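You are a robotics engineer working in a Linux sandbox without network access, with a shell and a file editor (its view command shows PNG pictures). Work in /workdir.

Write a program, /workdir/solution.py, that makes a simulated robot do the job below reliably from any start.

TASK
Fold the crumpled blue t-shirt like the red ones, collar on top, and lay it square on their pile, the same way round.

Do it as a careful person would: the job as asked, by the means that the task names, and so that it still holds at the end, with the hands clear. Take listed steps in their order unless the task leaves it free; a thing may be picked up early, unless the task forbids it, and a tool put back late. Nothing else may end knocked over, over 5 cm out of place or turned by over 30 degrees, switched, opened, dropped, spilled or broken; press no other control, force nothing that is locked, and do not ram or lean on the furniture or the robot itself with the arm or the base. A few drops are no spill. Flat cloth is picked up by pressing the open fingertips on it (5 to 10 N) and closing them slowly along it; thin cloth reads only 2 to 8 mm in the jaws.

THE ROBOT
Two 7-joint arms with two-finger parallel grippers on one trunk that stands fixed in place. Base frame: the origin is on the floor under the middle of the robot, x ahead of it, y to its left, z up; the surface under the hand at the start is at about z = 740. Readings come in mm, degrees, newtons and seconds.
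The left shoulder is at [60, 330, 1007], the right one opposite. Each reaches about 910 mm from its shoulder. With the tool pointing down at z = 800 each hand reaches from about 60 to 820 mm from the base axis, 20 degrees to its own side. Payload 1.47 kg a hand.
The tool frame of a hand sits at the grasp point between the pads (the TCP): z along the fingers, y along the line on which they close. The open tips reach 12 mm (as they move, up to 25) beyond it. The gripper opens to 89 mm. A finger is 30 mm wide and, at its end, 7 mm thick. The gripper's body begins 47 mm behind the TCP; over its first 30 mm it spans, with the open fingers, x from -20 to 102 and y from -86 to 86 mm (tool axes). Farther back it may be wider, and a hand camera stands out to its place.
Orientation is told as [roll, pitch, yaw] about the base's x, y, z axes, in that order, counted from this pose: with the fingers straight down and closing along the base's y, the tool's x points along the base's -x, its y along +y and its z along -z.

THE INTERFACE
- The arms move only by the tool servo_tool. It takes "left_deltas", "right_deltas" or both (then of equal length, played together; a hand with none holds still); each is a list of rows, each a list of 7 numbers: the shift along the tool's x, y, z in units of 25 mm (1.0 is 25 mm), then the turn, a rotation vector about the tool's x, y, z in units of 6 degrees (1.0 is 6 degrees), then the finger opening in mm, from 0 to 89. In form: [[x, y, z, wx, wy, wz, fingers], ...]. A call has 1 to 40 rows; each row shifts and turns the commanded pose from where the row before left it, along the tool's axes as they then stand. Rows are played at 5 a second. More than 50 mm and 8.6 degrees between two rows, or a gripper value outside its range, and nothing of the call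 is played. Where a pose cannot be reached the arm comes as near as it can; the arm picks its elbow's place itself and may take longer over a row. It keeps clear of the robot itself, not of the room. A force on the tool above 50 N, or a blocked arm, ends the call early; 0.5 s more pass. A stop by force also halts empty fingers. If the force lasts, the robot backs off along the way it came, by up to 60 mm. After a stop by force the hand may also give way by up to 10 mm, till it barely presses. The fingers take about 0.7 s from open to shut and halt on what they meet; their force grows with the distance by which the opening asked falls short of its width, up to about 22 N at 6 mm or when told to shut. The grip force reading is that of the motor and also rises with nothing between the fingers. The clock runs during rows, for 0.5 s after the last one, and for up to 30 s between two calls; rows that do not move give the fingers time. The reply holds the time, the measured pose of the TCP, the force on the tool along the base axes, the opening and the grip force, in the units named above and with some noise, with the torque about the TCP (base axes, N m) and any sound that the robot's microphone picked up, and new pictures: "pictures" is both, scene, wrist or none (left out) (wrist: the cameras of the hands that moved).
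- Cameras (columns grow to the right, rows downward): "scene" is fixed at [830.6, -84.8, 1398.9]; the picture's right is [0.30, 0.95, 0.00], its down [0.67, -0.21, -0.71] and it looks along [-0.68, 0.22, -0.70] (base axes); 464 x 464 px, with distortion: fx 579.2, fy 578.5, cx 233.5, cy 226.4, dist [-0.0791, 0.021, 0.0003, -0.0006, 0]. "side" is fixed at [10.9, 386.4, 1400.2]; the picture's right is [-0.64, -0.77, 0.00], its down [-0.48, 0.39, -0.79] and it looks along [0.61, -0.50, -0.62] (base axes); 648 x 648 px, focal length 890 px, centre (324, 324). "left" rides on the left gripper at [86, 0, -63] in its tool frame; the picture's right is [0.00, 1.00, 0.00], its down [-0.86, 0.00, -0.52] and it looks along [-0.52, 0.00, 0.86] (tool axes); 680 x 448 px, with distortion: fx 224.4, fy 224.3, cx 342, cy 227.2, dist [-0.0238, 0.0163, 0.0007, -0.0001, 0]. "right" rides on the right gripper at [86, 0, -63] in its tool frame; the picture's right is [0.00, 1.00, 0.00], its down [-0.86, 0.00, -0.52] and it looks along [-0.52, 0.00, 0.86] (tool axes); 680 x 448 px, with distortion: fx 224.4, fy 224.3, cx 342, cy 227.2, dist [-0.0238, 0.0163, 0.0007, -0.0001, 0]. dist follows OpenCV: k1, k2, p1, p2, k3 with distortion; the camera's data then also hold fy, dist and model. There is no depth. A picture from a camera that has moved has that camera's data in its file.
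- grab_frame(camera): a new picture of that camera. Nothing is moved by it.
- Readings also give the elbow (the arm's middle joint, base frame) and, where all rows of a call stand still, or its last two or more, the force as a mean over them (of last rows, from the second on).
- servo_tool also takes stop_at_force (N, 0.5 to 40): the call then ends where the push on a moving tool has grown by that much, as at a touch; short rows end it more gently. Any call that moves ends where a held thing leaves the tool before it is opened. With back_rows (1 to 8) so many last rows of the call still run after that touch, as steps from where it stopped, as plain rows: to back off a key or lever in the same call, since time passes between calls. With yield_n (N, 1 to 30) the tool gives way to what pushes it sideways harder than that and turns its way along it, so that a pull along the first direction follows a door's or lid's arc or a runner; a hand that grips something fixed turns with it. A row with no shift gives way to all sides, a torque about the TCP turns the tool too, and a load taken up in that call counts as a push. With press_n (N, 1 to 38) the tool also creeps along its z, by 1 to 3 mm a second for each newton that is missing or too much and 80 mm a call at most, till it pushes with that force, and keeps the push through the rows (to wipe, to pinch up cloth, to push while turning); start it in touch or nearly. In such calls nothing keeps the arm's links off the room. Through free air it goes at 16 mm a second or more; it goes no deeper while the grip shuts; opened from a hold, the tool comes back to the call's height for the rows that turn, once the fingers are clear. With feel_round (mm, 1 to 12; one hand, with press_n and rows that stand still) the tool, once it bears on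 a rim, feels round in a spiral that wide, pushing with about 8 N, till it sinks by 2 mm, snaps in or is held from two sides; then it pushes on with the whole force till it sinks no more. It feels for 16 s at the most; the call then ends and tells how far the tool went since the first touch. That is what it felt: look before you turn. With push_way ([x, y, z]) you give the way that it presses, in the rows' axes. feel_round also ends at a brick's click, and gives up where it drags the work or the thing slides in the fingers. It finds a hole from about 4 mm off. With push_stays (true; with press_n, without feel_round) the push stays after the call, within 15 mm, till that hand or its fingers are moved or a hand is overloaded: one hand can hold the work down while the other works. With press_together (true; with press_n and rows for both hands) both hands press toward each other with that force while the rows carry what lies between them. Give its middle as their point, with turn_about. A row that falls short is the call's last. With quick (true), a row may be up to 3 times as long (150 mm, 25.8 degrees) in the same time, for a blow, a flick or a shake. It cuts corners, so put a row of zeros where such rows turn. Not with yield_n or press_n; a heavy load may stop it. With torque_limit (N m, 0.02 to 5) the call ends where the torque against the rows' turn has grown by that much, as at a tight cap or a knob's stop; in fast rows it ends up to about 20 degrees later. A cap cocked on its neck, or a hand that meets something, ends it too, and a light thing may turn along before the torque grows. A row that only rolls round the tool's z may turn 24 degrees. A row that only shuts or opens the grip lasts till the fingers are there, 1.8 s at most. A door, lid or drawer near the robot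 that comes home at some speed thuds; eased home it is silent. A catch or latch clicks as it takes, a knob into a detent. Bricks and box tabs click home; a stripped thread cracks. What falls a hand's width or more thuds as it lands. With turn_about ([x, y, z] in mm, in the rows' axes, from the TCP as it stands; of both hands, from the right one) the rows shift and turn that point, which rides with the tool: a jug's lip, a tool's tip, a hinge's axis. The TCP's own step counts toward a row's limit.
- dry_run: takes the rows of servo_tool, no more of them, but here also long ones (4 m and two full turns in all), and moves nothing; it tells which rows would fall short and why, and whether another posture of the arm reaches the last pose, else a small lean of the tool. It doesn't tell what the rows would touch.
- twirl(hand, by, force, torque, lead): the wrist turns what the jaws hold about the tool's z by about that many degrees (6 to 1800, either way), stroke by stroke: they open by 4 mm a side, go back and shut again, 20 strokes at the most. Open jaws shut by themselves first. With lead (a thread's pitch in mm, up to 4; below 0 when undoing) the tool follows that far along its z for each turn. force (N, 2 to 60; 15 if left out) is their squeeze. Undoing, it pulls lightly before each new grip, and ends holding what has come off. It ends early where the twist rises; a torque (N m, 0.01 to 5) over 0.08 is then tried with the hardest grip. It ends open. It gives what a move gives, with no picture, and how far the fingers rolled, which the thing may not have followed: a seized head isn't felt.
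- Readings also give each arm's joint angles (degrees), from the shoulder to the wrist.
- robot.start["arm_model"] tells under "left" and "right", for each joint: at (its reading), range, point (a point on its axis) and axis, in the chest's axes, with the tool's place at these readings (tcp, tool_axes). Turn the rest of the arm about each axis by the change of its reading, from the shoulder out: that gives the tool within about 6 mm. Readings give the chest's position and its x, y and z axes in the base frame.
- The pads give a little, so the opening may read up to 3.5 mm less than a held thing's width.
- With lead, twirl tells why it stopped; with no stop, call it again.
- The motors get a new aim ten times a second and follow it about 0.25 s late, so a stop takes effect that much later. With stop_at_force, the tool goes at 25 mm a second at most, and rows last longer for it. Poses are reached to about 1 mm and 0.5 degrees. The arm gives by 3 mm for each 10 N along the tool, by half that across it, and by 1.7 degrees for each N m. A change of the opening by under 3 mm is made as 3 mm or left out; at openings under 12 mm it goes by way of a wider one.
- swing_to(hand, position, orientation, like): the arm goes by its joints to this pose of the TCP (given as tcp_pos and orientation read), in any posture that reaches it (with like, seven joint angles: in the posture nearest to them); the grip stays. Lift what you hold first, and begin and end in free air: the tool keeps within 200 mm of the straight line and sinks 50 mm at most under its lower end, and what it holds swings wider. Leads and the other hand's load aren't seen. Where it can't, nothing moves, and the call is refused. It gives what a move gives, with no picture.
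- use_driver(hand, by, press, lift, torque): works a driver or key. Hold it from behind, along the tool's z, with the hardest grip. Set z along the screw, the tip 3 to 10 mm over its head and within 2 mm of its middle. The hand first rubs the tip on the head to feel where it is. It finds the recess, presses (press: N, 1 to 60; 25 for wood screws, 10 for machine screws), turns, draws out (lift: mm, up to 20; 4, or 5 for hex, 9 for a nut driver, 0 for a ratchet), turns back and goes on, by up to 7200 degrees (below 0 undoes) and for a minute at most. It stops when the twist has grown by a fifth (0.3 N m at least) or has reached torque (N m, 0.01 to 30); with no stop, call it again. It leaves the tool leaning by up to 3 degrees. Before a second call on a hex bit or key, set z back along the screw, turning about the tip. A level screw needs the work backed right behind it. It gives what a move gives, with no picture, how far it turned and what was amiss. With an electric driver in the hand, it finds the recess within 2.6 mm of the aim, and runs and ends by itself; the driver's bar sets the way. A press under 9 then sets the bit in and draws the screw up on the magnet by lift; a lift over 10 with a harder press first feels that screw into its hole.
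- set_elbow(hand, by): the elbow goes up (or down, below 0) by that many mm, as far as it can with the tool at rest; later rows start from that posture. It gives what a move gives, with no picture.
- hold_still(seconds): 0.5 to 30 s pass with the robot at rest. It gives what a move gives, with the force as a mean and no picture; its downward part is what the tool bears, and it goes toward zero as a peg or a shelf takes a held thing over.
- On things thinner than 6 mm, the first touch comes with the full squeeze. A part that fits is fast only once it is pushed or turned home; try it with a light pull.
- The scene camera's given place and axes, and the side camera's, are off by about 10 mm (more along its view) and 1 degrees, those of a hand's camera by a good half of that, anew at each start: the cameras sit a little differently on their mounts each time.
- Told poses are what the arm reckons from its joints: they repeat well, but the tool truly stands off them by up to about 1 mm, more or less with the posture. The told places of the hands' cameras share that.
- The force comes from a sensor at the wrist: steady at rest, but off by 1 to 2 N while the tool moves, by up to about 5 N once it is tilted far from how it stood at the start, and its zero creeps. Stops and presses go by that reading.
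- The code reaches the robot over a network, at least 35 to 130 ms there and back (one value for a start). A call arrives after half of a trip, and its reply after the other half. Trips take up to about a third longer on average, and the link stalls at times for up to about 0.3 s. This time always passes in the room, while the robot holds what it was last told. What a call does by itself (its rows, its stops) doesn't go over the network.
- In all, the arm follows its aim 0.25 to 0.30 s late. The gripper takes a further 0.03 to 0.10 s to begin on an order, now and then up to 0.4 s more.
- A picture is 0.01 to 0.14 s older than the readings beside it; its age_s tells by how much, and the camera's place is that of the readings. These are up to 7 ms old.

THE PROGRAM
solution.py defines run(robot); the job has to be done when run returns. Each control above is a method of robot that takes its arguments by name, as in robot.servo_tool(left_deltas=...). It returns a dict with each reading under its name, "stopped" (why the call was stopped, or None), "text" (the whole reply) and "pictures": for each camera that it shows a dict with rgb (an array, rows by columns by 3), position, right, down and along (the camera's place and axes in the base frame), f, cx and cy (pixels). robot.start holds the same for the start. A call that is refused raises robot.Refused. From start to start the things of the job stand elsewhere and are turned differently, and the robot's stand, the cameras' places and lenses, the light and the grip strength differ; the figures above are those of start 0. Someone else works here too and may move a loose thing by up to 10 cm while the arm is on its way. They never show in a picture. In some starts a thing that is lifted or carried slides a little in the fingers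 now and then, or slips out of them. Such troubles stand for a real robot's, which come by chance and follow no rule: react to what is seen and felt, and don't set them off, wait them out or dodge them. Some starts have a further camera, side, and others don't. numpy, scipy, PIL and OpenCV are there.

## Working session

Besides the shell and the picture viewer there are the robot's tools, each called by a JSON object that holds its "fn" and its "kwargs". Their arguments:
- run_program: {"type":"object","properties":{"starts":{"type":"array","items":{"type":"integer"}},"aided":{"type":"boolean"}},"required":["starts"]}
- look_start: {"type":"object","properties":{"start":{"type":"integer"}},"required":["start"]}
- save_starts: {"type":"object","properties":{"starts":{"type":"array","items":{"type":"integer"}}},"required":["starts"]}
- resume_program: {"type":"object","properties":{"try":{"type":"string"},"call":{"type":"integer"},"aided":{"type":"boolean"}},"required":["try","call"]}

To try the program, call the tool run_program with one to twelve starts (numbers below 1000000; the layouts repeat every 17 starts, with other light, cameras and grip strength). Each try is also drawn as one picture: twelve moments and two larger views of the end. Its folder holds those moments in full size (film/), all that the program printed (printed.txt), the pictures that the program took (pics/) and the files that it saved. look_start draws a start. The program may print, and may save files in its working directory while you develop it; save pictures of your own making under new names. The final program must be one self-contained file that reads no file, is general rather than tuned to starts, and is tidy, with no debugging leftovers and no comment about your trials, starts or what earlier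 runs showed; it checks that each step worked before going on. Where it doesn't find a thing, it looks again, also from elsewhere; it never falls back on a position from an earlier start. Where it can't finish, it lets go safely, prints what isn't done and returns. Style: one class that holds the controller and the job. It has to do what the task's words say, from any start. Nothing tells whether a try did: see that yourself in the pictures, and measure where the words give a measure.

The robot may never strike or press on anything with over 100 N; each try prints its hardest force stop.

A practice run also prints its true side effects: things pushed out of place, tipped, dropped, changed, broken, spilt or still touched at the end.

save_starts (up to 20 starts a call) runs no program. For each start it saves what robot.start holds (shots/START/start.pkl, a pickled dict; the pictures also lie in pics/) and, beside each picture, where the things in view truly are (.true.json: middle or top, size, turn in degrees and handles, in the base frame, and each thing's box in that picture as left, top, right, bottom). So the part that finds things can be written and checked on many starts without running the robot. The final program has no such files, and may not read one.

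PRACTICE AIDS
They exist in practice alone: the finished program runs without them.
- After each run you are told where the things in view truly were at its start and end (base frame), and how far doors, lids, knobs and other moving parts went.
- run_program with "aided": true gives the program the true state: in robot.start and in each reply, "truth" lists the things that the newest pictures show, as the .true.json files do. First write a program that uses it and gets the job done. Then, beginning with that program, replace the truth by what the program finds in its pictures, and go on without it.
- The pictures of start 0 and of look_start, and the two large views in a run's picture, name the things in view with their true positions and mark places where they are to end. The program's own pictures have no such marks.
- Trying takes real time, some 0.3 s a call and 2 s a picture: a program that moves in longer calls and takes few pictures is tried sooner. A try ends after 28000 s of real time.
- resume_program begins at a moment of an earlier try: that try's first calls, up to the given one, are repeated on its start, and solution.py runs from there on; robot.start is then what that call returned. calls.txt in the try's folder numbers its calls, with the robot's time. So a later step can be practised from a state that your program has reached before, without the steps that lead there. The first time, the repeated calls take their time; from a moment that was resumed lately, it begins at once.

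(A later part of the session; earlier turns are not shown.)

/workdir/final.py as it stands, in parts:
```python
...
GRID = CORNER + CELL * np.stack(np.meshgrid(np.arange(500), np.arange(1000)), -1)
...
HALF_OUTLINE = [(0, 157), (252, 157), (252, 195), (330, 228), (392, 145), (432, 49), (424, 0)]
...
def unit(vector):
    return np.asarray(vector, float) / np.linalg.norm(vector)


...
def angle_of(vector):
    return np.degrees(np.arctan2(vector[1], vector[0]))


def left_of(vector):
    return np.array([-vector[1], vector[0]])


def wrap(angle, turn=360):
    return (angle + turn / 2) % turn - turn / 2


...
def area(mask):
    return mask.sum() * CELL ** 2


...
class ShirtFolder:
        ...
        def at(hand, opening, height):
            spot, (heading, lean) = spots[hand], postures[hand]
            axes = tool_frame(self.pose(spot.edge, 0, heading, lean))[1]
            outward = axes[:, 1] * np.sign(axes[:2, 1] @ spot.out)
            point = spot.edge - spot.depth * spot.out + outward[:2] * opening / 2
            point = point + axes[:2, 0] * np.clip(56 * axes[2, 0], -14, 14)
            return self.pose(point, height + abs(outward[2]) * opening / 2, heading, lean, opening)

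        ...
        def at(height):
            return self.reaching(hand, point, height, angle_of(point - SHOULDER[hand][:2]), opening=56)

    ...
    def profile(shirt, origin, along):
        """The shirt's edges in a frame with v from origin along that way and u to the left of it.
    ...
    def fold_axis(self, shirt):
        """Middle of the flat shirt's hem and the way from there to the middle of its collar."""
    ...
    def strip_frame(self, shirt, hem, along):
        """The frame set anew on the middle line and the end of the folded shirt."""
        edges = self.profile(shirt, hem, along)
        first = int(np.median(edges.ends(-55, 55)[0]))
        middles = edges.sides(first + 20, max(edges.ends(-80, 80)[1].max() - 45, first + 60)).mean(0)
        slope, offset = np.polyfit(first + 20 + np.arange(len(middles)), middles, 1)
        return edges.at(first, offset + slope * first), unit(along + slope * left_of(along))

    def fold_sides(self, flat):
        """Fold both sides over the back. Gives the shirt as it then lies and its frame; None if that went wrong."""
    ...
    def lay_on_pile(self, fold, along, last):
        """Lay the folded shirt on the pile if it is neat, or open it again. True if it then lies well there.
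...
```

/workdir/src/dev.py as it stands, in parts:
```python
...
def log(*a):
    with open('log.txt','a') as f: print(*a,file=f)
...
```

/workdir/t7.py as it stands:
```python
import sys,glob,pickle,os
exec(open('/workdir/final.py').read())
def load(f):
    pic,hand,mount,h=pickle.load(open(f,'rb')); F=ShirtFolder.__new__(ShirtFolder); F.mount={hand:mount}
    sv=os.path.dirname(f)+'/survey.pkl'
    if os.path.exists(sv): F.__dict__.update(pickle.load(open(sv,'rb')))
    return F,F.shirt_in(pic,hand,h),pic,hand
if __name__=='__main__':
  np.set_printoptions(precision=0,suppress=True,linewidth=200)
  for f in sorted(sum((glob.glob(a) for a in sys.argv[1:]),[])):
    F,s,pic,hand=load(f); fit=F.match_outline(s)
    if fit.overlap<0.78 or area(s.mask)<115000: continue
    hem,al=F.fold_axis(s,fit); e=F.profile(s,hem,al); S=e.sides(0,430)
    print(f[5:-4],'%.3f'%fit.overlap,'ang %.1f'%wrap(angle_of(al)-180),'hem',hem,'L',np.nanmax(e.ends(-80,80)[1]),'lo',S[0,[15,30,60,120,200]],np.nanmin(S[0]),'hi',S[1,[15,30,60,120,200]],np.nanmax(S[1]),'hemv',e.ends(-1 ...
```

{"fn": "run_program", "kwargs": {"starts": [511,512,513,514,516,517,518,519,521,524,525,526], "aided": true}}

```text
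start 511: the program ran to its end; ended at 301 s after 104 calls; force stops 0; side effects: child tee is still touched; picture: runs/018_start511/film.png
truly, at the start (base frame, mm): blue t-shirt middle [622.0, 48.0, 766.0], its own corners (two of the hem, then the upper outer ends) [[637.0, 36.0, 741.0], [624.0, 102.0, 741.0], [616.0, 143.0, 745.0], [660.0, -43.0, 741.0]], the middle of its top edge [660.0, 157.0, 741.0], 24% lying open; folded red t-shirt middle [525.0, -345.0, 771.0], turned -89.0 degrees; folded red t-shirt middle [535.0, -341.0, 750.0], turned -91.0 degrees
truly, at the end (base frame, mm): blue t-shirt middle [566.0, -3.0, 758.0], its own corners (two of the hem, then the upper outer ends) [[673.0, 54.0, 755.0], [735.0, -19.0, 745.0], [663.0, -29.0, 741.0], [376.0, 9.0, 771.0]], the middle of its top edge [492.0, -82.0, 757.0], 32% lying open; folded red t-shirt middle [535.0, -341.0, 750.0], turned -91.0 degrees; folded red t-shirt middle [525.0, -345.0, 771.0], turned -89.0 degrees

start 512: the program ran to its end; ended at 216 s after 89 calls; force stops 1, the hardest at 50 N; side effects: none; picture: runs/018_start512/film.png
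truly, at the start (base frame, mm): blue t-shirt middle [490.0, -12.0, 766.0], its own corners (two of the hem, then the upper outer ends) [[507.0, -19.0, 741.0], [478.0, 41.0, 741.0], [460.0, 79.0, 745.0], [549.0, -91.0, 741.0]], the middle of its top edge [500.0, 103.0, 741.0], 24% lying open; folded red t-shirt middle [375.0, -345.0, 771.0], turned -89.0 degrees; folded red t-shirt middle [385.0, -340.0, 750.0], turned -91.0 degrees
truly, at the end (base frame, mm): blue t-shirt middle [363.0, -344.0, 797.0], its own corners (two of the hem, then the upper outer ends) [[450.0, -315.0, 790.0], [443.0, -371.0, 794.0], [388.0, -417.0, 796.0], [355.0, -323.0, 798.0]], the middle of its top edge [469.0, -318.0, 783.0], 26% lying open; folded red t-shirt middle [375.0, -345.0, 771.0], turned -89.0 degrees; folded red t-shirt middle [385.0, -340.0, 750.0], turned -91.0 degrees

start 513: the program ran to its end; ended at 302 s after 110 calls; force stops 0; side effects: none; picture: runs/018_start513/film.png
truly, at the start (base frame, mm): blue t-shirt middle [608.0, -337.0, 766.0], its own corners (two of the hem, then the upper outer ends) [[626.0, -342.0, 741.0], [589.0, -287.0, 741.0], [566.0, -252.0, 745.0], [678.0, -407.0, 741.0]], the middle of its top edge [602.0, -222.0, 741.0], 24% lying open
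truly, at the end (base frame, mm): blue t-shirt middle [577.0, -268.0, 746.0], its own corners (two of the hem, then the upper outer ends) [[450.0, -49.0, 755.0], [320.0, -293.0, 746.0], [544.0, -331.0, 741.0], [770.0, -132.0, 741.0]], the middle of its top edge [739.0, -373.0, 747.0], 82% lying open

start 514: the program ran to its end; ended at 237 s after 94 calls; force stops 0; side effects: none; picture: runs/018_start514/film.png
truly, at the start (base frame, mm): blue t-shirt middle [516.0, 24.0, 766.0], its own corners (two of the hem, then the upper outer ends) [[535.0, 20.0, 741.0], [494.0, 72.0, 741.0], [467.0, 105.0, 745.0], [591.0, -40.0, 741.0]], the middle of its top edge [501.0, 138.0, 741.0], 24% lying open; folded red t-shirt middle [425.0, -395.0, 771.0], turned -89.0 degrees; folded red t-shirt middle [435.0, -391.0, 750.0], turned -91.0 degrees
truly, at the end (base frame, mm): blue t-shirt middle [421.0, -394.0, 795.0], its own corners (two of the hem, then the upper outer ends) [[509.0, -366.0, 792.0], [502.0, -440.0, 789.0], [441.0, -475.0, 796.0], [427.0, -376.0, 789.0]], the middle of its top edge [531.0, -386.0, 783.0], 27% lying open; folded red t-shirt middle [425.0, -395.0, 771.0], turned -89.0 degrees; folded red t-shirt middle [435.0, -391.0, 750.0], turned -91.0 degrees

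start 516: the program ran to its end; ended at 196 s after 82 calls; force stops 0; side effects: none; picture: runs/018_start516/film.png
truly, at the start (base frame, mm): blue t-shirt middle [509.0, 73.0, 766.0], its own corners (two of the hem, then the upper outer ends) [[528.0, 75.0, 741.0], [473.0, 113.0, 741.0], [439.0, 137.0, 745.0], [600.0, 34.0, 741.0]], the middle of its top edge [461.0, 178.0, 741.0], 24% lying open; folded red t-shirt middle [425.0, -345.0, 771.0], turned -89.0 degrees; folded red t-shirt middle [435.0, -340.0, 750.0], turned -91.0 degrees
truly, at the end (base frame, mm): blue t-shirt middle [412.0, -342.0, 796.0], its own corners (two of the hem, then the upper outer ends) [[514.0, -346.0, 788.0], [507.0, -370.0, 791.0], [444.0, -418.0, 799.0], [349.0, -267.0, 807.0]], the middle of its top edge [518.0, -315.0, 785.0], 25% lying open; folded red t-shirt middle [425.0, -345.0, 771.0], turned -89.0 degrees; folded red t-shirt middle [435.0, -340.0, 750.0], turned -91.0 degrees

start 517: the program ran to its end; ended at 303 s after 110 calls; force stops 0; side effects: none; picture: runs/018_start517/film.png
truly, at the start (base frame, mm): blue t-shirt middle [545.0, 34.0, 766.0], its own corners (two of the hem, then the upper outer ends) [[562.0, 25.0, 741.0], [538.0, 87.0, 741.0], [523.0, 126.0, 745.0], [597.0, -50.0, 741.0]], the middle of its top edge [565.0, 147.0, 741.0], 24% lying open; folded red t-shirt middle [475.0, -394.0, 771.0], turned -89.0 degrees; folded red t-shirt middle [485.0, -390.0, 750.0], turned -91.0 degrees
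truly, at the end (base frame, mm): blue t-shirt middle [497.0, 22.0, 746.0], its own corners (two of the hem, then the upper outer ends) [[730.0, 152.0, 742.0], [717.0, -31.0, 758.0], [381.0, 26.0, 760.0], [371.0, 187.0, 750.0]], the middle of its top edge [303.0, -4.0, 742.0], 73% lying open; folded red t-shirt middle [475.0, -394.0, 771.0], turned -89.0 degrees; folded red t-shirt middle [485.0, -390.0, 750.0], turned -91.0 degrees

start 518: the program ran to its end; ended at 303 s after 109 calls; force stops 0; side effects: child tee is still touched; picture: runs/018_start518/film.png
truly, at the start (base frame, mm): blue t-shirt middle [571.0, 84.0, 766.0], its own corners (two of the hem, then the upper outer ends) [[587.0, 73.0, 741.0], [568.0, 137.0, 741.0], [555.0, 177.0, 745.0], [617.0, -4.0, 741.0]], the middle of its top edge [599.0, 195.0, 741.0], 24% lying open; folded red t-shirt middle [475.0, -245.0, 771.0], turned -89.0 degrees; folded red t-shirt middle [485.0, -241.0, 750.0], turned -91.0 degrees
truly, at the end (base frame, mm): blue t-shirt middle [358.0, 129.0, 1006.0], its own corners (two of the hem, then the upper outer ends) [[383.0, 235.0, 1209.0], [385.0, 9.0, 1225.0], [383.0, -32.0, 875.0], [399.0, 282.0, 902.0]], the middle of its top edge [357.0, 140.0, 811.0], 18% lying open

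start 519: the program ran to its end; ended at 300 s after 116 calls; force stops 0; side effects: child tee is still touched; picture: runs/018_start519/film.png
truly, at the start (base frame, mm): blue t-shirt middle [572.0, 182.0, 766.0], its own corners (two of the hem, then the upper outer ends) [[589.0, 174.0, 741.0], [563.0, 235.0, 741.0], [545.0, 273.0, 745.0], [628.0, 101.0, 741.0]], the middle of its top edge [586.0, 296.0, 741.0], 24% lying open; folded red t-shirt middle [525.0, -144.0, 771.0], turned -89.0 degrees; folded red t-shirt middle [535.0, -140.0, 750.0], turned -91.0 degrees
truly, at the end (base frame, mm): blue t-shirt middle [431.0, 226.0, 1053.0], its own corners (two of the hem, then the upper outer ends) [[383.0, 84.0, 867.0], [401.0, 375.0, 869.0], [437.0, 389.0, 1219.0], [441.0, 60.0, 1220.0]], the middle of its top edge [551.0, 223.0, 1074.0], 31% lying open

start 521: the program ran to its end; ended at 306 s after 110 calls; force stops 0; side effects: child tee is still touched; picture: runs/018_start521/film.png
truly, at the start (base frame, mm): blue t-shirt middle [597.0, -15.0, 766.0], its own corners (two of the hem, then the upper outer ends) [[612.0, -26.0, 741.0], [595.0, 38.0, 741.0], [583.0, 79.0, 745.0], [641.0, -104.0, 741.0]], the middle of its top edge [627.0, 96.0, 741.0], 24% lying open; folded red t-shirt middle [575.0, -394.0, 771.0], turned -89.0 degrees; folded red t-shirt middle [585.0, -390.0, 750.0], turned -91.0 degrees
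truly, at the end (base frame, mm): blue t-shirt middle [528.0, -12.0, 750.0], its own corners (two of the hem, then the upper outer ends) [[662.0, -15.0, 750.0], [464.0, -119.0, 742.0], [625.0, -95.0, 749.0], [468.0, 221.0, 757.0]], the middle of its top edge [636.0, 32.0, 742.0], 43% lying open; folded red t-shirt middle [585.0, -390.0, 750.0], turned -91.0 degrees; folded red t-shirt middle [575.0, -394.0, 771.0], turned -89.0 degrees

start 524: the program ran to its end; ended at 202 s after 78 calls; force stops 0; side effects: none; picture: runs/018_start524/film.png
truly, at the start (base frame, mm): blue t-shirt middle [604.0, -123.0, 766.0], its own corners (two of the hem, then the upper outer ends) [[623.0, -127.0, 741.0], [581.0, -74.0, 741.0], [555.0, -42.0, 745.0], [680.0, -186.0, 741.0]], the middle of its top edge [588.0, -9.0, 741.0], 24% lying open; folded red t-shirt middle [525.0, -444.0, 771.0], turned -89.0 degrees; folded red t-shirt middle [535.0, -440.0, 750.0], turned -91.0 degrees
truly, at the end (base frame, mm): blue t-shirt middle [509.0, -438.0, 798.0], its own corners (two of the hem, then the upper outer ends) [[577.0, -385.0, 783.0], [416.0, -372.0, 781.0], [578.0, -513.0, 784.0], [509.0, -439.0, 791.0]], the middle of its top edge [618.0, -423.0, 783.0], 26% lying open; folded red t-shirt middle [525.0, -444.0, 771.0], turned -89.0 degrees; folded red t-shirt middle [535.0, -440.0, 750.0], turned -91.0 degrees

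start 525: the program ran to its end; ended at 301 s after 112 calls; force stops 0; side effects: none; picture: runs/018_start525/film.png
truly, at the start (base frame, mm): blue t-shirt middle [468.0, 123.0, 766.0], its own corners (two of the hem, then the upper outer ends) [[487.0, 120.0, 741.0], [442.0, 169.0, 741.0], [413.0, 200.0, 745.0], [548.0, 65.0, 741.0]], the middle of its top edge [444.0, 235.0, 741.0], 24% lying open; folded red t-shirt middle [375.0, -295.0, 771.0], turned -89.0 degrees; folded red t-shirt middle [385.0, -290.0, 750.0], turned -91.0 degrees
truly, at the end (base frame, mm): blue t-shirt middle [452.0, 84.0, 745.0], its own corners (two of the hem, then the upper outer ends) [[341.0, -174.0, 744.0], [532.0, 49.0, 745.0], [339.0, 339.0, 745.0], [648.0, -34.0, 746.0]], the middle of its top edge [568.0, 211.0, 742.0], 68% lying open; folded red t-shirt middle [386.0, -295.0, 750.0], turned -91.0 degrees; folded red t-shirt middle [375.0, -299.0, 771.0], turned -88.0 degrees

start 526: the program ran to its end; ended at 200 s after 84 calls; force stops 0; side effects: none; picture: runs/018_start526/film.png
truly, at the start (base frame, mm): blue t-shirt middle [457.0, -44.0, 766.0], its own corners (two of the hem, then the upper outer ends) [[474.0, -53.0, 741.0], [450.0, 9.0, 741.0], [434.0, 48.0, 745.0], [510.0, -128.0, 741.0]], the middle of its top edge [476.0, 69.0, 741.0], 24% lying open; folded red t-shirt middle [375.0, -395.0, 771.0], turned -89.0 degrees; folded red t-shirt middle [385.0, -390.0, 750.0], turned -91.0 degrees
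truly, at the end (base frame, mm): blue t-shirt middle [369.0, -391.0, 796.0], its own corners (two of the hem, then the upper outer ends) [[458.0, -380.0, 790.0], [451.0, -410.0, 790.0], [391.0, -426.0, 791.0], [353.0, -344.0, 790.0]], the middle of its top edge [481.0, -387.0, 793.0], 27% lying open; folded red t-shirt middle [375.0, -395.0, 771.0], turned -89.0 degrees; folded red t-shirt middle [385.0, -390.0, 750.0], turned -91.0 degrees
```

```bash
cd /workdir; for s in 511 512 513 514 516 517 518 519 521 524 525 526; do echo "== $s: $(grep -E '^>> (lay_|fold_sides|fetch|trail|push)|untidiness|lies_on_pile|Trace|END|ENOUGH' runs/018_start$s/log.txt | sed -E 's/>> //; s/ \[.*//; s/  = //' | tr '\n' ';')"; cat runs/018_start$s/printed.txt; done; cat m.py; python3 t9.py 018
```

```text
== 511: lay_by_tips;lay_by_hem;fold_sides;lay_on_pile;untidiness 20.8;lay_by_edge;lay_by_tips;lay_by_hem;lay_by_tips;trail;ENOUGH;
== 512: lay_by_tips;lay_by_hem;fold_sides;lay_on_pile;untidiness 11.5;untidiness 12;lies_on_pile True;END 215.6;
== 513: lay_by_tips;lay_by_hem;fold_sides;lay_by_tips;lay_by_tips;lay_by_tips;fetch;trail;lay_by_tips;lay_by_hem;ENOUGH;
== 514: lay_by_tips;lay_by_hem;lay_by_edge;fold_sides;lay_on_pile;untidiness 6.1;untidiness 12;lies_on_pile True;END 237.0;
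== 516: lay_by_tips;lay_by_hem;fold_sides;lay_on_pile;untidiness 9.88;untidiness 16;lies_on_pile True;END 195.7;
== 517: lay_by_tips;lay_by_hem;lay_by_edge;lay_by_edge;fetch;trail;lay_by_tips;lay_by_hem;lay_by_hem;lay_by_edge;lay_by_hem;fold_sides;ENOUGH;
== 518: lay_by_tips;lay_by_hem;lay_by_edge;lay_by_hem;lay_by_edge;lay_by_hem;lay_by_hem;fetch;trail;lay_by_tips;lay_by_tips;lay_by_hem;ENOUGH;
== 519: lay_by_tips;lay_by_hem;fold_sides;lay_on_pile;untidiness 15.9;lay_by_edge;lay_by_tips;lay_by_tips;lay_by_tips;lay_by_tips;lay_by_hem;ENOUGH;
== 521: lay_by_tips;lay_by_hem;fold_sides;lay_on_pile;untidiness 19.8;lay_by_edge;lay_by_tips;trail;lay_by_tips;lay_by_hem;ENOUGH;
== 524: lay_by_tips;lay_by_hem;fold_sides;lay_on_pile;untidiness 12.9;untidiness 14.9;lies_on_pile True;END 202.1;
== 525: lay_by_tips;lay_by_hem;fold_sides;lay_on_pile;untidiness 19.5;lay_by_edge;lay_by_tips;lay_by_hem;lay_by_tips;lay_by_hem;ENOUGH;
== 526: lay_by_tips;lay_by_hem;fold_sides;lay_on_pile;untidiness 5.46;untidiness 10;lies_on_pile True;END 199.5;
import sys,cv2,numpy as np,glob
# m.py COLS files...   or  m.py r RUN from to starts... (one row a start)
if sys.argv[1]=='r':
    a,b=int(sys.argv[3]),int(sys.argv[4]); rows=[sorted(glob.glob(f'runs/{sys.argv[2]}_start{k}/look_*.png'))[a:b or None] for k in sys.argv[5:]]
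    cols=max(map(len,rows)); fs=[f for r in rows for f in r+[None]*(cols-len(r))]
else: cols=int(sys.argv[1]); fs=sys.argv[2:]
s=min(600,1560//cols)
ims=[cv2.resize(cv2.imread(f),(s,s),interpolation=cv2.INTER_AREA) if f else np.zeros((s,s,3),np.uint8) for f in fs]
while len(ims)%cols: ims.append(ims[0]*0)
cv2.imwrite('v/m.png',np.vstack([np.hstack(ims[i:i+cols]) for i in range(0,len(ims),cols)]))
512 table [194. 214.] pile [192. 218.] a-1 fill 0.90 mid [-2.  1.] | out R [-4. -4. -6.  2.] L [-2. -0. -2. -0.] near [-8. -3. -4.] far [-20. -16. -19. -30. -20.] | seen [ 0. -1.] -0.0
514 table [184. 219.] pile [184. 220.] a-1 fill 0.92 mid [1. 3.] | out R [-12. -12.  -6.  -4.] L [-6. -4. -4. -0.] near [ -8.  -7. -14.] far [-16.  -8. -15.  -6. -12.] | seen [-2.  1.] -0.0
516 table [182. 212.] pile [184. 210.] a-1 fill 0.89 mid [2. 3.] | out R [-24. -14. -10.  -4.] L [-4. -4. -2. -6.] near [-18. -13. -12.] far [-20. -16. -16. -28. -30.] | seen [0. 3.] 0.0
524 table [182. 210.] pile [186. 228.] a-1 fill 0.86 mid [-7. -1.] | out R [-24. -14. -10.   2.] L [ -6. -10. -10.  -4.] near [ 6.  7. -2.] far [-20. -13. -21. -20. -12.] | seen [-1. -1.] 0.0
526 table [186. 218.] pile [184. 218.] a-1 fill 0.94 mid [4. 9.] | out R [-12. -14. -14. -10.] L [6. 6. 0. 4.] near [-12.  -9. -12.] far [-18.  -6. -11. -12. -12.] | seen [1. 6.] -0.0
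```

```bash
cd /workdir && cat z.py; for s in 512 514 516 524 526 511 519 521 525; do echo $s $(ls runs/018_start$s/look_*.png | sed 's/.*look_//; s/.png//' | tr '\n' ' '); grep -n "= shirt\|>> lay_on\|>> fold_sides" runs/018_start$s/log.txt | cut -c1-30 | tr '\n' ' ' | sed 's/[0-9]*:  = shirt//g; s/(centre=[-0-9,]*//g'; echo; done; python3 o.py 018 511 519 521 525
```

```text
import sys,cv2,numpy as np
# z.py COLS HALFW HALFH RUN start:call ...   zoomed middle of looks
cols,hw,hh=map(int,sys.argv[1:4]); run=sys.argv[4]; ims=[]
for a in sys.argv[5:]:
    s,c=a.split(':'); im=cv2.imread(f'runs/{run}_start{s}/look_{int(c):03d}.png')[300-hh:300+hh,300-hw:300+hw]
    k=min(2.0,1560/cols/(2*hw)); im=cv2.resize(im,None,fx=k,fy=k,interpolation=cv2.INTER_CUBIC)
    im=np.clip(im.astype(float)*190/np.percentile(im[...,0][im[...,0]>im[...,2].astype(int)+25],80),0,255).astype(np.uint8)
    cv2.putText(im,a,(4,16),0,0.55,(0,0,255),2); ims.append(im)
while len(ims)%cols: ims.append(ims[0]*0)
cv2.imwrite('v/m.png',np.vstack([np.hstack(ims[i:i+cols]) for i in range(0,len(ims),cols)]))
512 004 014 025 037 052 059 072 089
 4 .  14   25  59:>> fold_sides []   37   52   59  133:>> lay_on_pile [1,-0.00828  72   89  
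514 004 014 025 037 052 067 079 094
 4 .  14   25   37  82:>> fold_sides []   52   67  145:>> lay_on_pile [1,0.0314]   79   94  
516 004 014 026 040 055 066 082
 4 .  14   26  60:>> fold_sides []   40   55  123:>> lay_on_pile [0.998,0.06  66   82  
524 004 014 025 038 052 062 078
 4   14   25 . 59:>> fold_sides []   38   52  119:>> lay_on_pile [0.999,-0.0  62   78  
526 004 015 025 039 053 068 084
 4   15   25  59:>> fold_sides []   39   53  123:>> lay_on_pile [1,-0.00832  68   84  
511 004 014 024 038 049 063 074 085 096
 4    14   24  58:>> fold_sides []   38   49  118:>> lay_on_pile [1,0.0187]   63   74   85   96  
519 004 014 026 040 050 058 068 070 080 089 099 108
 4   14   26  60:>> fold_sides []   40   50   58  131:>> lay_on_pile [0.999,0.03  68   70   80   89   99   108  
521 004 014 025 038 054 063 072 084 095 105
 4   14   25 . 59:>> fold_sides []   38   54   63  136:>> lay_on_pile [1,-0.0204]  72   84   95   105  
525 004 014 026 039 053 062 077 087 099 111
 4   14   26  60:>> fold_sides []   39   53  119:>> lay_on_pile [0.995,0.09  62   77   87   99   111  
```

View /workdir/v/m.png

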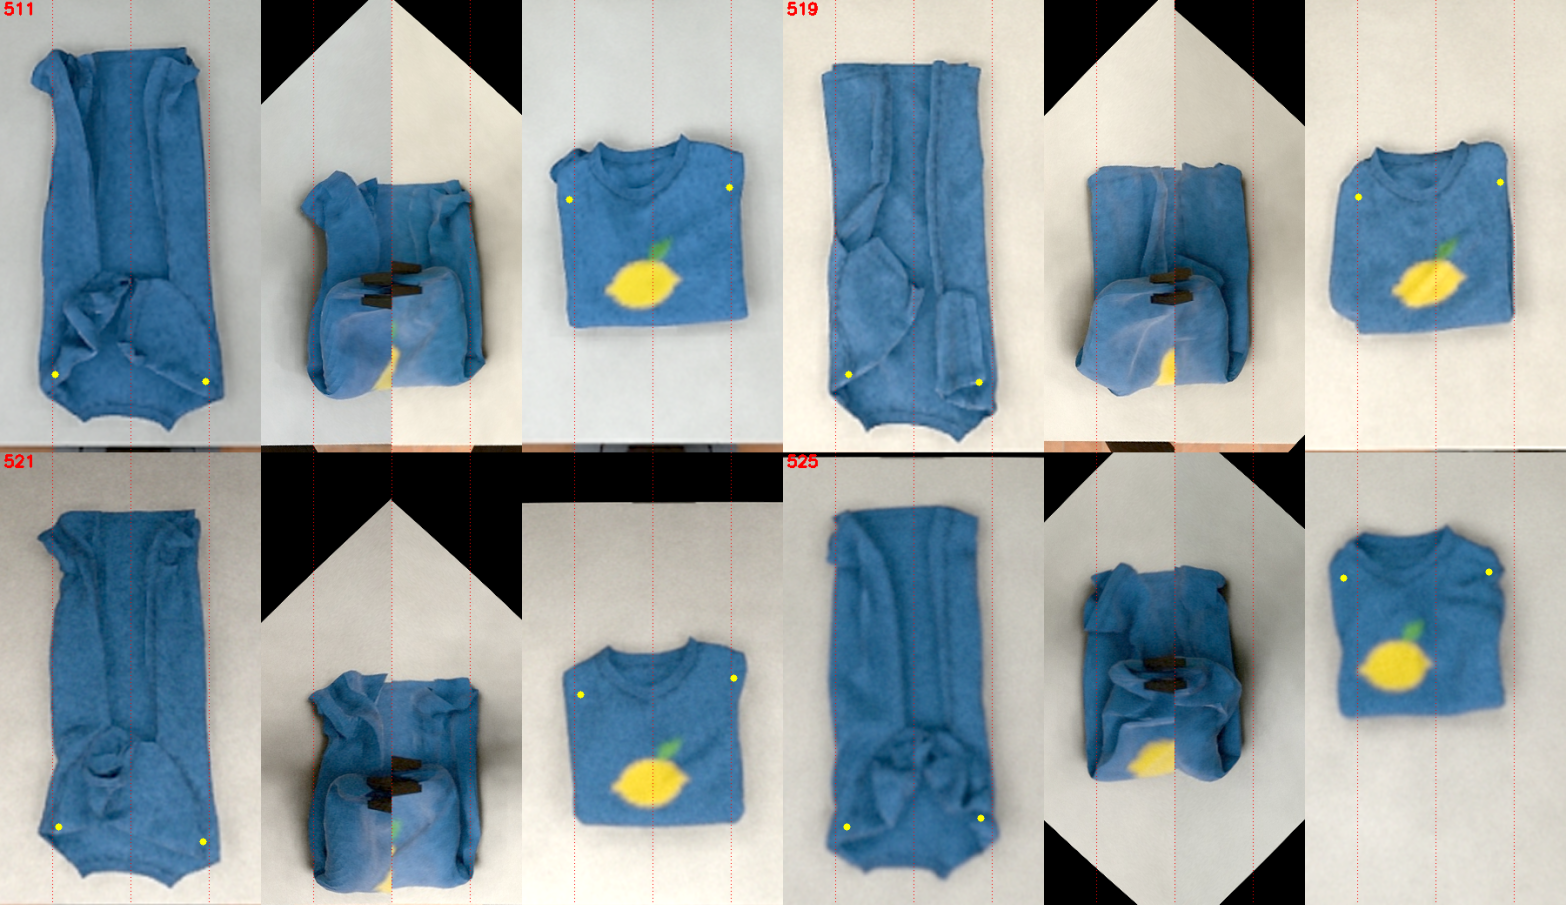

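```bash
cd /workdir && cat > t15.py <<'EOF'
# t15.py RUN : package measures at each lay_on_pile look
from t7 import *
import re
np.set_printoptions(precision=0,suppress=True,linewidth=220)
for d in sorted(glob.glob(f'runs/{sys.argv[1]}_start*')):
    L=open(d+'/log.txt').read()
    for m in re.finditer(r'>> lay_on_pile.*?= shirt (\d+) .*?= strip_frame \[(\S+) (\S+)\]',L,re.S):
        fold,al=np.array(eval(m.group(2)),float),unit(eval(m.group(3)))
        F,s,pic,hand=load(f'{d}/look_{int(m.group(1)):03d}.pkl'); fold,al=F.strip_frame(s,fold,al); e=F.profile(s,fold,al); n=e.ends(-80,80)[1].max(); middle=e.at(n/2,0)
        hl,hw=F.pile.length/2+4,F.pile.width/2+2
        edges=F.profile(s,middle-hl*al,al); sides=np.abs(edges.sides(28,2*hl-45)); outline=np.abs((s.rim-middle)@np.array([al,left_of(al)]).T).max(0)
        T=np.r_[outline-[hl,hw],hw-np.median(sides,1).min(),(sides.max(1)-np.median(sides,1)).max(),hw-sides.min()-10,edges.ends(-60,60)[0].max(),2*hl-edges.ends(-80,80)[1].max(),(s.mark-middle)@left_of(al) if s.face_up else 99]
        c,sz,a=cv2.minAreaRect(GRID[s.mask].astype(np.float32))
        print(d.split('start')[1],m.group(1),'n',n,'rect',np.sort(sz),'fill %.2f'%(area(s.mask)/np.prod(sz)),'ang %.1f'%angle_of(al),'W',np.diff(e.sides(0,220),axis=0)[0,[15,50,90,130,165]],'T',T,'lemon v %.0f'%((s.mark-fold)@al))
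EOF
python3 t15.py 018; python3 z.py 5 150 150 018 512:72 514:79 516:66 524:62 526:68 512:89 514:94 516:82 524:78 526:84
```

```text
511 63 n 215.0 rect [215. 222.] fill 0.89 ang 3.3 W [204. 202. 203. 207. 215.] T [ -3.  21. -11.   8. -19.   7.   5.  14.] lemon v 48
512 72 n 217.0 rect [198. 216.] fill 0.88 ang -3.1 W [179. 177. 183. 179. 190.] T [-4. 11.  1. 10. -7.  6.  4. 19.] lemon v 56
514 79 n 221.0 rect [187. 222.] fill 0.92 ang 4.6 W [179. 181. 177. 179. 181.] T [ 1.  7.  1.  6. -7.  5.  1. 12.] lemon v 59
516 66 n 214.0 rect [185. 214.] fill 0.90 ang 1.4 W [173. 171. 178. 182. 185.] T [-3.  3.  0.  4. -4.  8.  4. 18.] lemon v 50
519 68 n 217.0 rect [208. 216.] fill 0.89 ang -0.8 W [187. 209. 205. 199. 189.] T [ -2.  15. -11.   5.  -9.  11.   4.  -7.] lemon v 55
521 72 n 212.0 rect [208. 214.] fill 0.88 ang 3.1 W [191. 192. 194. 196. 208.] T [ -4.  19.  -7.  12. -15.  10.   5.   8.] lemon v 50
524 62 n 210.0 rect [186. 212.] fill 0.93 ang -2.2 W [175. 173. 175. 179. 185.] T [-4.  3.  3.  6. -5.  9.  7. 21.] lemon v 57
525 62 n 213.0 rect [198. 214.] fill 0.91 ang 2.3 W [189. 185. 185. 198. 198.] T [-4. 10. -4.  6. -8.  9.  5. 27.] lemon v 57
526 68 n 222.0 rect [190. 222.] fill 0.92 ang 0.5 W [183. 183. 185. 185. 189.] T [-1.  5. -1.  5. -9.  2.  1.  7.] lemon v 59
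```

View /workdir/v/m.png

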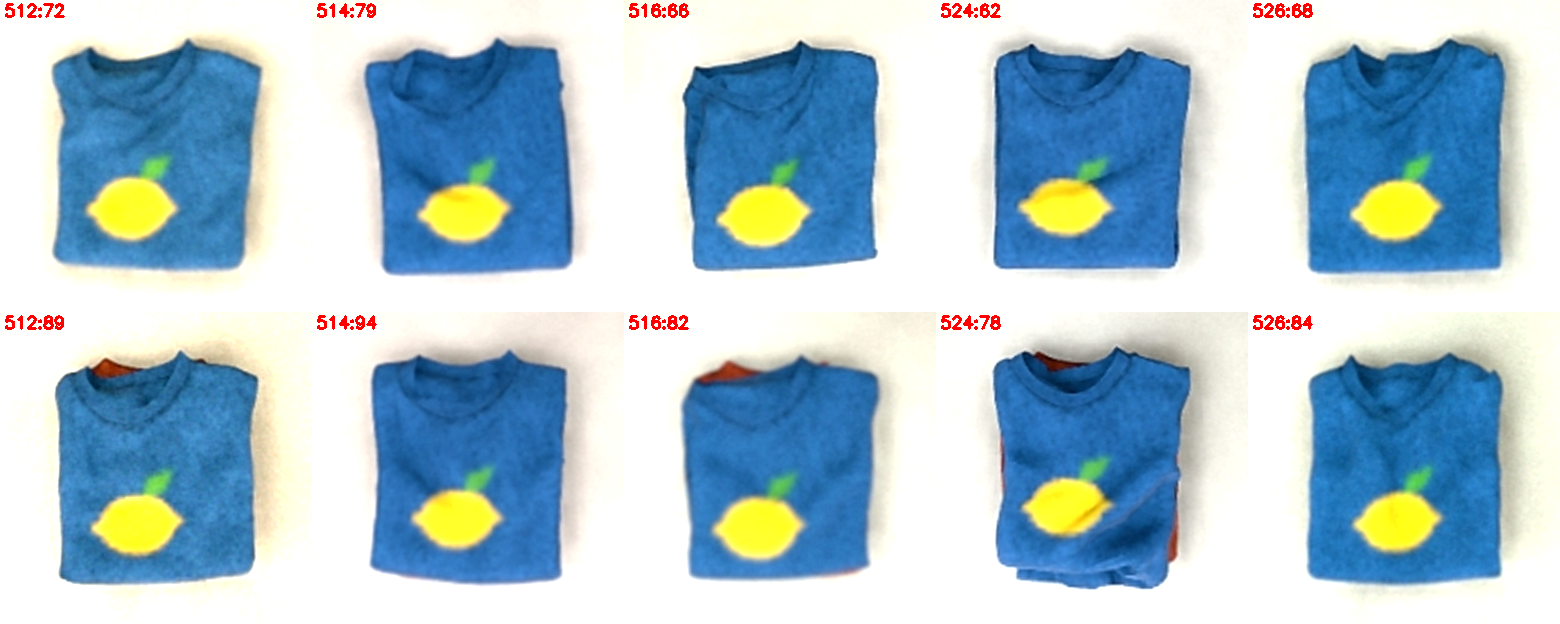

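```bash
cd /workdir && cat > t16.py <<'EOF'
# t16.py RUN : side folds in the flat's frame
from t7 import *
import re
np.set_printoptions(precision=0,suppress=True,linewidth=220)
top=np.interp(np.abs(np.arange(-70,71)),*np.array(HALF_OUTLINE[:2:-1]).T[::-1])
for d in sorted(glob.glob(f'runs/{sys.argv[1]}_start*')):
    L=open(d+'/log.txt').read()
    for m in re.finditer(r'>> fold_sides(.*?)= strip_frame',L,re.S):
        n0=int(re.findall(r'= shirt (\d+)',L[:m.start()])[-1]); F,flat,_,_=load(f'{d}/look_{n0:03d}.pkl'); hem,al=F.fold_axis(flat)
        print(d.split('start')[1],'hem',hem,'ang %.1f'%wrap(angle_of(al)-180))
        pins=re.findall(r'>> pinch (.*)',m.group(1)); pins=['']+pins
        for k,n in enumerate([n0]+list(map(int,re.findall(r'= shirt (\d+)',m.group(1))))):
            s=load(f'{d}/look_{n:03d}.pkl')[1]; e=F.profile(s,hem,al); S=e.sides(0,430)[:,[15,50,120,200,300,370]]
            off=min(range(-35,36),key=lambda u:np.std(e.ends(u-70,u+70)[1]-top))
            P=[(h,int((np.array(eval(a))-hem)@al),int((np.array(eval(a))-hem)@left_of(al)),int((np.array(eval(b))-hem)@left_of(al))) for h,a,b in re.findall(r'(\w):\(edge=(\S+) out=\S+ end=([^)]+)\)',pins[k] if k<len(pins) else '')]
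            print('   ',n,'R',S[1],'L',-S[0],'collar',off,P)
EOF
python3 t16.py 018
```

```text
511 hem [787.  25.] ang 1.5
    24 R [155. 162. 159. 154. 213. 170.] L [148. 151. 159. 161. 197. 141.] collar -6 []
    38 R [ 85.  84.  89.  90.  96. 104.] L [148. 153. 159. 161. 197. 137.] collar -4 [('r', 319, 224, 3), ('l', 22, 162, 55)]
    49 R [ 85.  84.  89.  90.  98. 104.] L [104.  83.  85.  97.  99. 105.] collar -4 [('l', 269, -195, -22), ('r', 21, -150, -72)]
512 hem [716.  16.] ang -1.3
    25 R [151. 154. 153. 153. 201. 169.] L [158. 151. 154. 160. 214. 148.] collar -4 []
    37 R [ 83.  86.  91.  91.  98. 111.] L [158. 151. 154. 160. 212. 146.] collar -2 [('r', 270, 205, 22), ('l', 21, 152, 64)]
    52 R [ 83.  86.  91.  91.  98. 111.] L [66. 79. 80. 78. 82. 82.] collar -2 [('l', 287, -216, 7), ('r', 21, -160, -62)]
513 hem [ 795. -221.] ang 1.2
    24 R [158. 158. 155. 155. 179. 172.] L [152. 153. 154. 160. 188. 169.] collar -2 []
    33 R [ 89.  88.  93.  97. 157. 156.] L [150. 151. 152. 158. 186. 163.] collar 0 [('r', 110, 154, 62)]
    43 R [ 87.  84.  93.  97. 105.  96.] L [150. 151. 154. 158. 187. 165.] collar -1 [('r', 333, 167, 50)]
    54 R [ 87.  84.  93.  97. 105.  96.] L [76. 93. 92. 86. 82. 83.] collar 0 [('l', 302, -189, -16), ('r', 22, -152, -64)]
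514 hem [729.   8.] ang 3.0
    37 R [156. 158. 158. 158. 203. 179.] L [154. 149. 157. 161. 215. 173.] collar 2 []
    52 R [96. 94. 92. 88. 93. 97.] L [156. 149. 157. 161. 213. 169.] collar 3 [('r', 270, 205, 21), ('l', 21, 157, 58)]
    67 R [98. 94. 92. 88. 93. 97.] L [77. 77. 79. 81. 82. 88.] collar 4 [('l', 284, -216, 0), ('r', 22, -156, -45)]
516 hem [718.  32.] ang 3.8
    26 R [156. 159. 159. 155. 185. 176.] L [156. 156. 157. 160. 199. 162.] collar -4 []
    40 R [ 93.  93.  94.  93. 101. 110.] L [156. 156. 157. 160. 197. 160.] collar -3 [('r', 270, 193, 33), ('l', 22, 159, 56)]
    55 R [ 87.  89.  94.  93. 101. 108.] L [62. 62. 73. 76. 77. 81.] collar -2 [('l', 270, -195, -9), ('r', 21, -157, -41)]
519 hem [779. 229.] ang 3.7
    26 R [155. 157. 157. 155. 179. 180.] L [150. 155. 157. 160. 227. 161.] collar 2 []
    40 R [95. 89. 92. 87. 89. 92.] L [148. 153. 157. 158. 227. 163.] collar 0 [('r', 334, 191, 33), ('l', 21, 159, 57)]
    50 R [95. 89. 92. 87. 89. 90.] L [ 86.  84.  81. 159. 177. 110.] collar 2 [('l', 110, -156, -48)]
    58 R [95. 90. 92. 88. 89. 90.] L [86. 84. 79. 84. 95. 99.] collar 4 [('l', 270, -210, -9)]
521 hem [828.  13.] ang 2.2
    25 R [163. 162. 157. 152. 209. 183.] L [152. 154. 156. 163. 207. 145.] collar -7 []
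    38 R [86. 82. 85. 86. 90. 97.] L [152. 156. 158. 161. 202. 120.] collar 0 [('r', 331, 227, 0), ('l', 39, 163, 51)]
    54 R [87. 82. 85. 86. 88. 95.] L [124.  83.  82.  89.  97.  91.] collar -1 [('l', 276, -212, -12), ('r', 40, -155, -65)]
    63 R [89. 84. 89. 88. 90. 97.] L [94. 73. 84. 89. 95. 89.] collar 1 [('r', 21, -123, -71)]
524 hem [779.  -1.] ang 0.7
    25 R [156. 159. 156. 153. 176. 191.] L [164. 160. 156. 156. 208. 167.] collar -3 []
    38 R [ 75.  97.  92.  89.  94. 103.] L [160. 158. 155. 156. 209. 163.] collar -2 [('r', 284, 177, 49), ('l', 21, 158, 58)]
    52 R [ 75.  95.  90.  85.  92. 101.] L [70. 72. 75. 78. 77. 80.] collar -4 [('l', 321, -217, 8), ('r', 22, -160, -36)]
525 hem [719.  87.] ang 1.6
    26 R [159. 160. 154. 149. 192. 148.] L [152. 157. 156. 154. 193. 146.] collar -1 []
    39 R [ 93.  90.  92.  91.  98. 104.] L [150. 157. 153. 154. 193. 146.] collar 0 [('r', 272, 196, 29), ('l', 21, 161, 55)]
    53 R [ 91.  90.  92.  91. 100. 104.] L [70. 81. 79. 84. 83. 91.] collar 0 [('l', 274, -204, 0), ('r', 21, -157, -53)]
526 hem [723.  15.] ang -0.1
    25 R [156. 158. 156. 158. 205. 179.] L [153. 153. 157. 163. 184. 151.] collar -7 []
    39 R [ 88.  90.  94.  92.  99. 105.] L [145. 147. 149. 155. 176. 143.] collar 3 [('r', 286, 205, 23), ('l', 22, 158, 59)]
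    53 R [ 84.  88.  94.  94.  99. 105.] L [61. 77. 75. 81. 86. 92.] collar 4 [('l', 270, -183, -24), ('r', 22, -146, -57)]
```

```bash
cd /workdir && ls shots/0 shots/0/pics; python3 -c "
import json,glob
f=sorted(glob.glob('shots/0/pics/*scene*.true.json'))[0]
print(json.dumps(json.load(open(f)))[:3000])"; ls runs/018_start526 runs/018_start526/pics | head -120 | tr '\n' ' '; grep TRUTH runs/018_start526/log.txt | tail -2
```

```text
shots/0:
pics
start.pkl

shots/0/pics:
000_left.json
000_left.png
000_left.true.json
000_right.json
000_right.png
000_right.true.json
000_scene.json
000_scene.png
000_scene.true.json
000_side.json
000_side.png
000_side.true.json
{"time_s": 0.0, "things": [{"name": "blue t-shirt", "centre": [519.0, 114.0, 766.0], "corners": [[404.0, 134.0, 745.0], [469.0, 28.0, 771.0], [631.0, 38.0, 747.0], [537.0, 227.0, 748.0]], "top_z": 813.0, "own_corners": [[538.0, 111.0, 741.0], [496.0, 162.0, 741.0], [469.0, 195.0, 745.0], [595.0, 51.0, 741.0]], "lies_open": 0.24, "neck": [503.0, 228.0, 741.0], "box": [220, 316, 387, 469]}, {"name": "folded red t-shirt", "centre": [425.0, -295.0, 771.0], "size": [189.0, 229.0, 21.0], "yaw": -89.0, "tilt": 0, "foot_top_z": [761.0, 782.0], "box": [-10, 318, 33, 467]}, {"name": "folded red t-shirt", "centre": [435.0, -290.0, 750.0], "size": [189.0, 229.0, 21.0], "yaw": -91.0, "tilt": 0, "foot_top_z": [738.0, 762.0], "box": [10, 331, 41, 468]}]}
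runs/018_start526: c005_le.cam c005_le.jpg c005_ri.cam c005_ri.jpg c009_le.cam c009_le.jpg c009_ri.cam c009_ri.jpg c010_le.cam c010_le.jpg c010_ri.cam c010_ri.jpg c011_le.cam c011_le.jpg c011_ri.cam c011_ri.jpg c011_sc.cam c011_sc.jpg c012_le.cam c012_le.jpg c012_ri.cam c012_ri.jpg c016_le.cam c016_le.jpg c016_ri.cam c016_ri.jpg c019_le.cam c019_le.jpg c019_ri.cam c019_ri.jpg c020_le.cam c020_le.jpg c020_ri.cam c020_ri.jpg c021_le.cam c021_le.jpg c021_ri.cam c021_ri.jpg c021_sc.cam c021_sc.jpg c022_le.cam c022_le.jpg c022_ri.cam c022_ri.jpg c026_le.cam c026_le.jpg c026_ri.cam c026_ri.jpg c030_le.cam c030_le.jpg c030_ri.cam c030_ri.jpg c031_le.cam c031_le.jpg c031_ri.cam c031_ri.jpg c034_ri.cam c034_ri.jpg c040_le.cam c040_le.jpg c040_ri.cam c040_ri.jpg c043_le.cam c043_le.jpg c043_ri.cam c043_ri.jpg c044_le.cam c044_le.jpg c044_ri.cam c044_ri.jpg c047_le.cam c047_le.jpg c054_le.cam c054_le.jpg c054_ri.cam c054_ri.jpg c061_le.cam c061_le.jpg c061_ri.cam c061_ri.jpg c062_le.cam c062_le.jpg c062_ri.cam c062_ri.jpg c063_le.cam c063_le.jpg c063_ri.cam c063_ri.jpg c073_le.cam c073_le.jpg c073_ri.cam c073_ri.jpg c078_le.cam c078_le.jpg c078_ri.cam c078_ri.jpg c079_le.cam c079_le.jpg c079_ri.cam c079_ri.jpg c080_le.cam c080_le.jpg c080_ri.cam c080_ri.jpg c081_le.cam c081_le.jpg c081_ri.cam c081_ri.jpg calls.txt film film.png log.txt look_004.pkl look_004.png look_015.pkl look_015.png look_025.pkl look_025.png look_039.pkl    TRUTH [[664, 21, 751], [663, -13, 753], [606, -30, 749], [564, 61, 749], [691, 13, 750]] 0.27 777.0
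   TRUTH [[458, -380, 790], [451, -410, 790], [391, -426, 791], [353, -344, 790], [481, -387, 793]] 0.27 819.0
```

View /workdir/runs/018_start526/film.png

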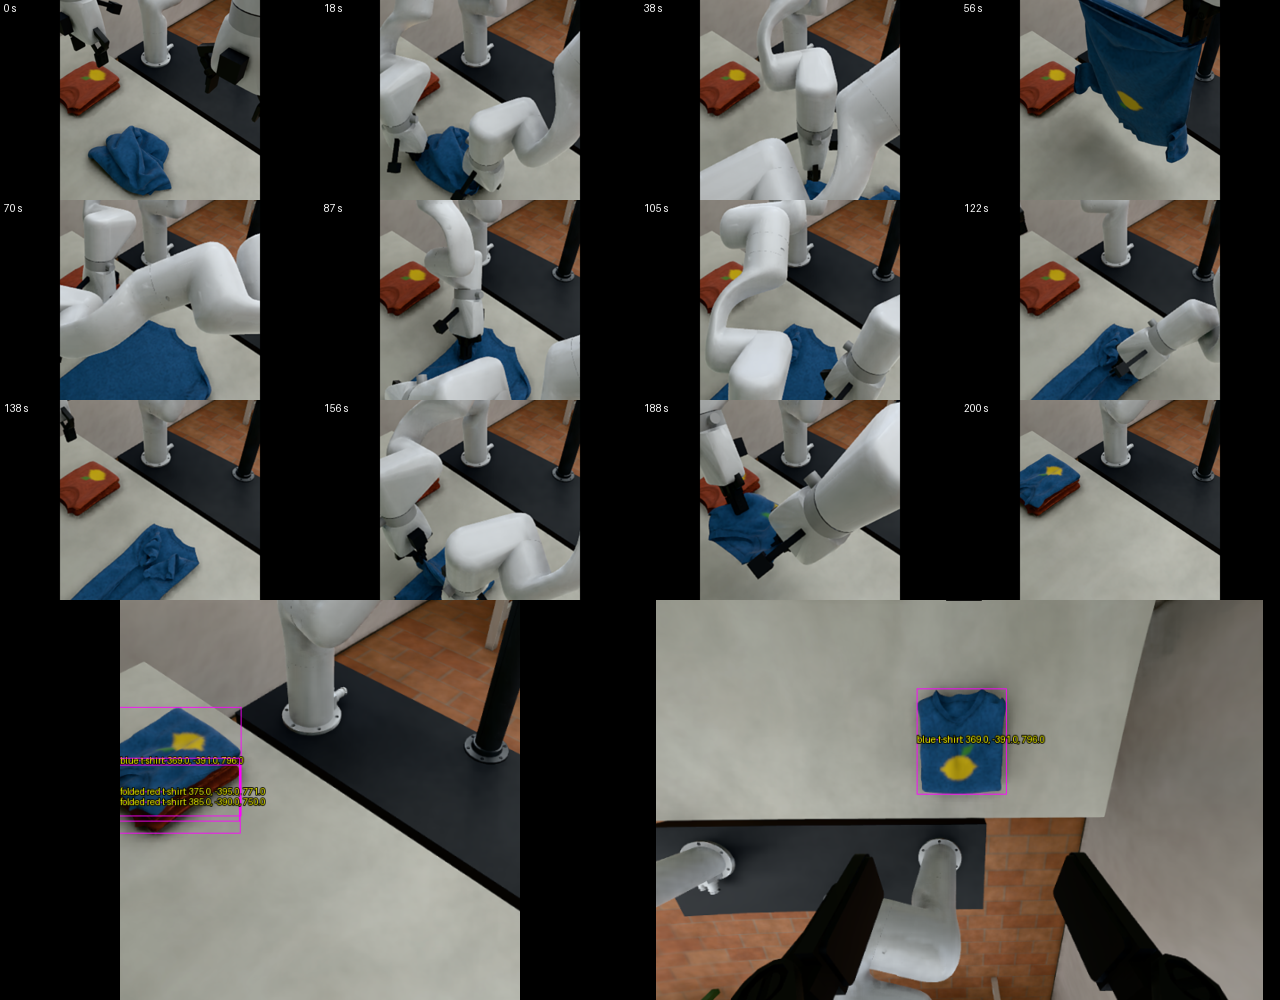

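```bash
cd /workdir && for s in 512 514 516 524 526; do grep TRUTH runs/018_start$s/log.txt | tail -2 | awk '{printf "%s ", $NF}'; echo; done; cat g.py; python3 m.py r 018 1 7 517 518 513 514
```

```text
778.0 819.0 
774.0 817.0 
781.0 822.0 
777.0 831.0 
777.0 819.0 
# g.py RUN idx starts... : look idx with the grips that followed, and the next look
import sys,cv2,numpy as np,glob,re
from t7 import *
run,idx=sys.argv[1],int(sys.argv[2]); ims=[]
for s in sys.argv[3:]:
    d=f'runs/{run}_start{s}'; fs=sorted(glob.glob(d+'/look_*.png')); L=open(d+'/log.txt').read()
    f=fs[idx]; n=int(f[-7:-4]); F,sh,pic,hand=load(f[:-3]+'pkl'); c=(sh.rim.min(0)+sh.rim.max(0))/2; im=cv2.imread(f)
    P=lambda p:(int(300-(p[1]-c[1])),int(300-(p[0]-c[0])))
    t=L[L.index('= shirt %d '%n):]; m=re.search(r'TRUTH (\[\[.*\]\])',t[:400])
    if m:
        for k,p in enumerate(eval(m.group(1))): cv2.circle(im,P(p),6,[(0,255,0),(0,255,0),(255,0,255),(255,0,255),(255,255,255)][k],2)
    l=t[t.index('>> pinch'):].split('\n')[0]
    for h,e,o in re.findall(r'([lr]):\(edge=(\S+) out=([^ )]+)',l):
        e,o=np.array(eval(e)),np.array(eval(o)); cv2.line(im,P(e-28*o),P(e+26*o),(0,0,255) if h=='l' else (0,255,255),2)
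    ims+=[im[30:570,30:570],cv2.imread(fs[idx+1])[30:570,30:570]]; cv2.putText(ims[-2],s,(4,30),0,1,(0,0,255),2)
C=4 if len(ims)<=16 else 6
ims=[cv2.resize(np.clip(255*(i/255.)**0.75*1.1,0,255).astype(np.uint8),(1560//C,1560//C),interpolation=cv2.INTER_AREA) for i in ims]
while len(ims)%C: ims.append(ims[0]*0)
cv2.imwrite('v/m.png',np.vstack([np.hstack(ims[i:i+C]) for i in range(0,len(ims),C)]))
```

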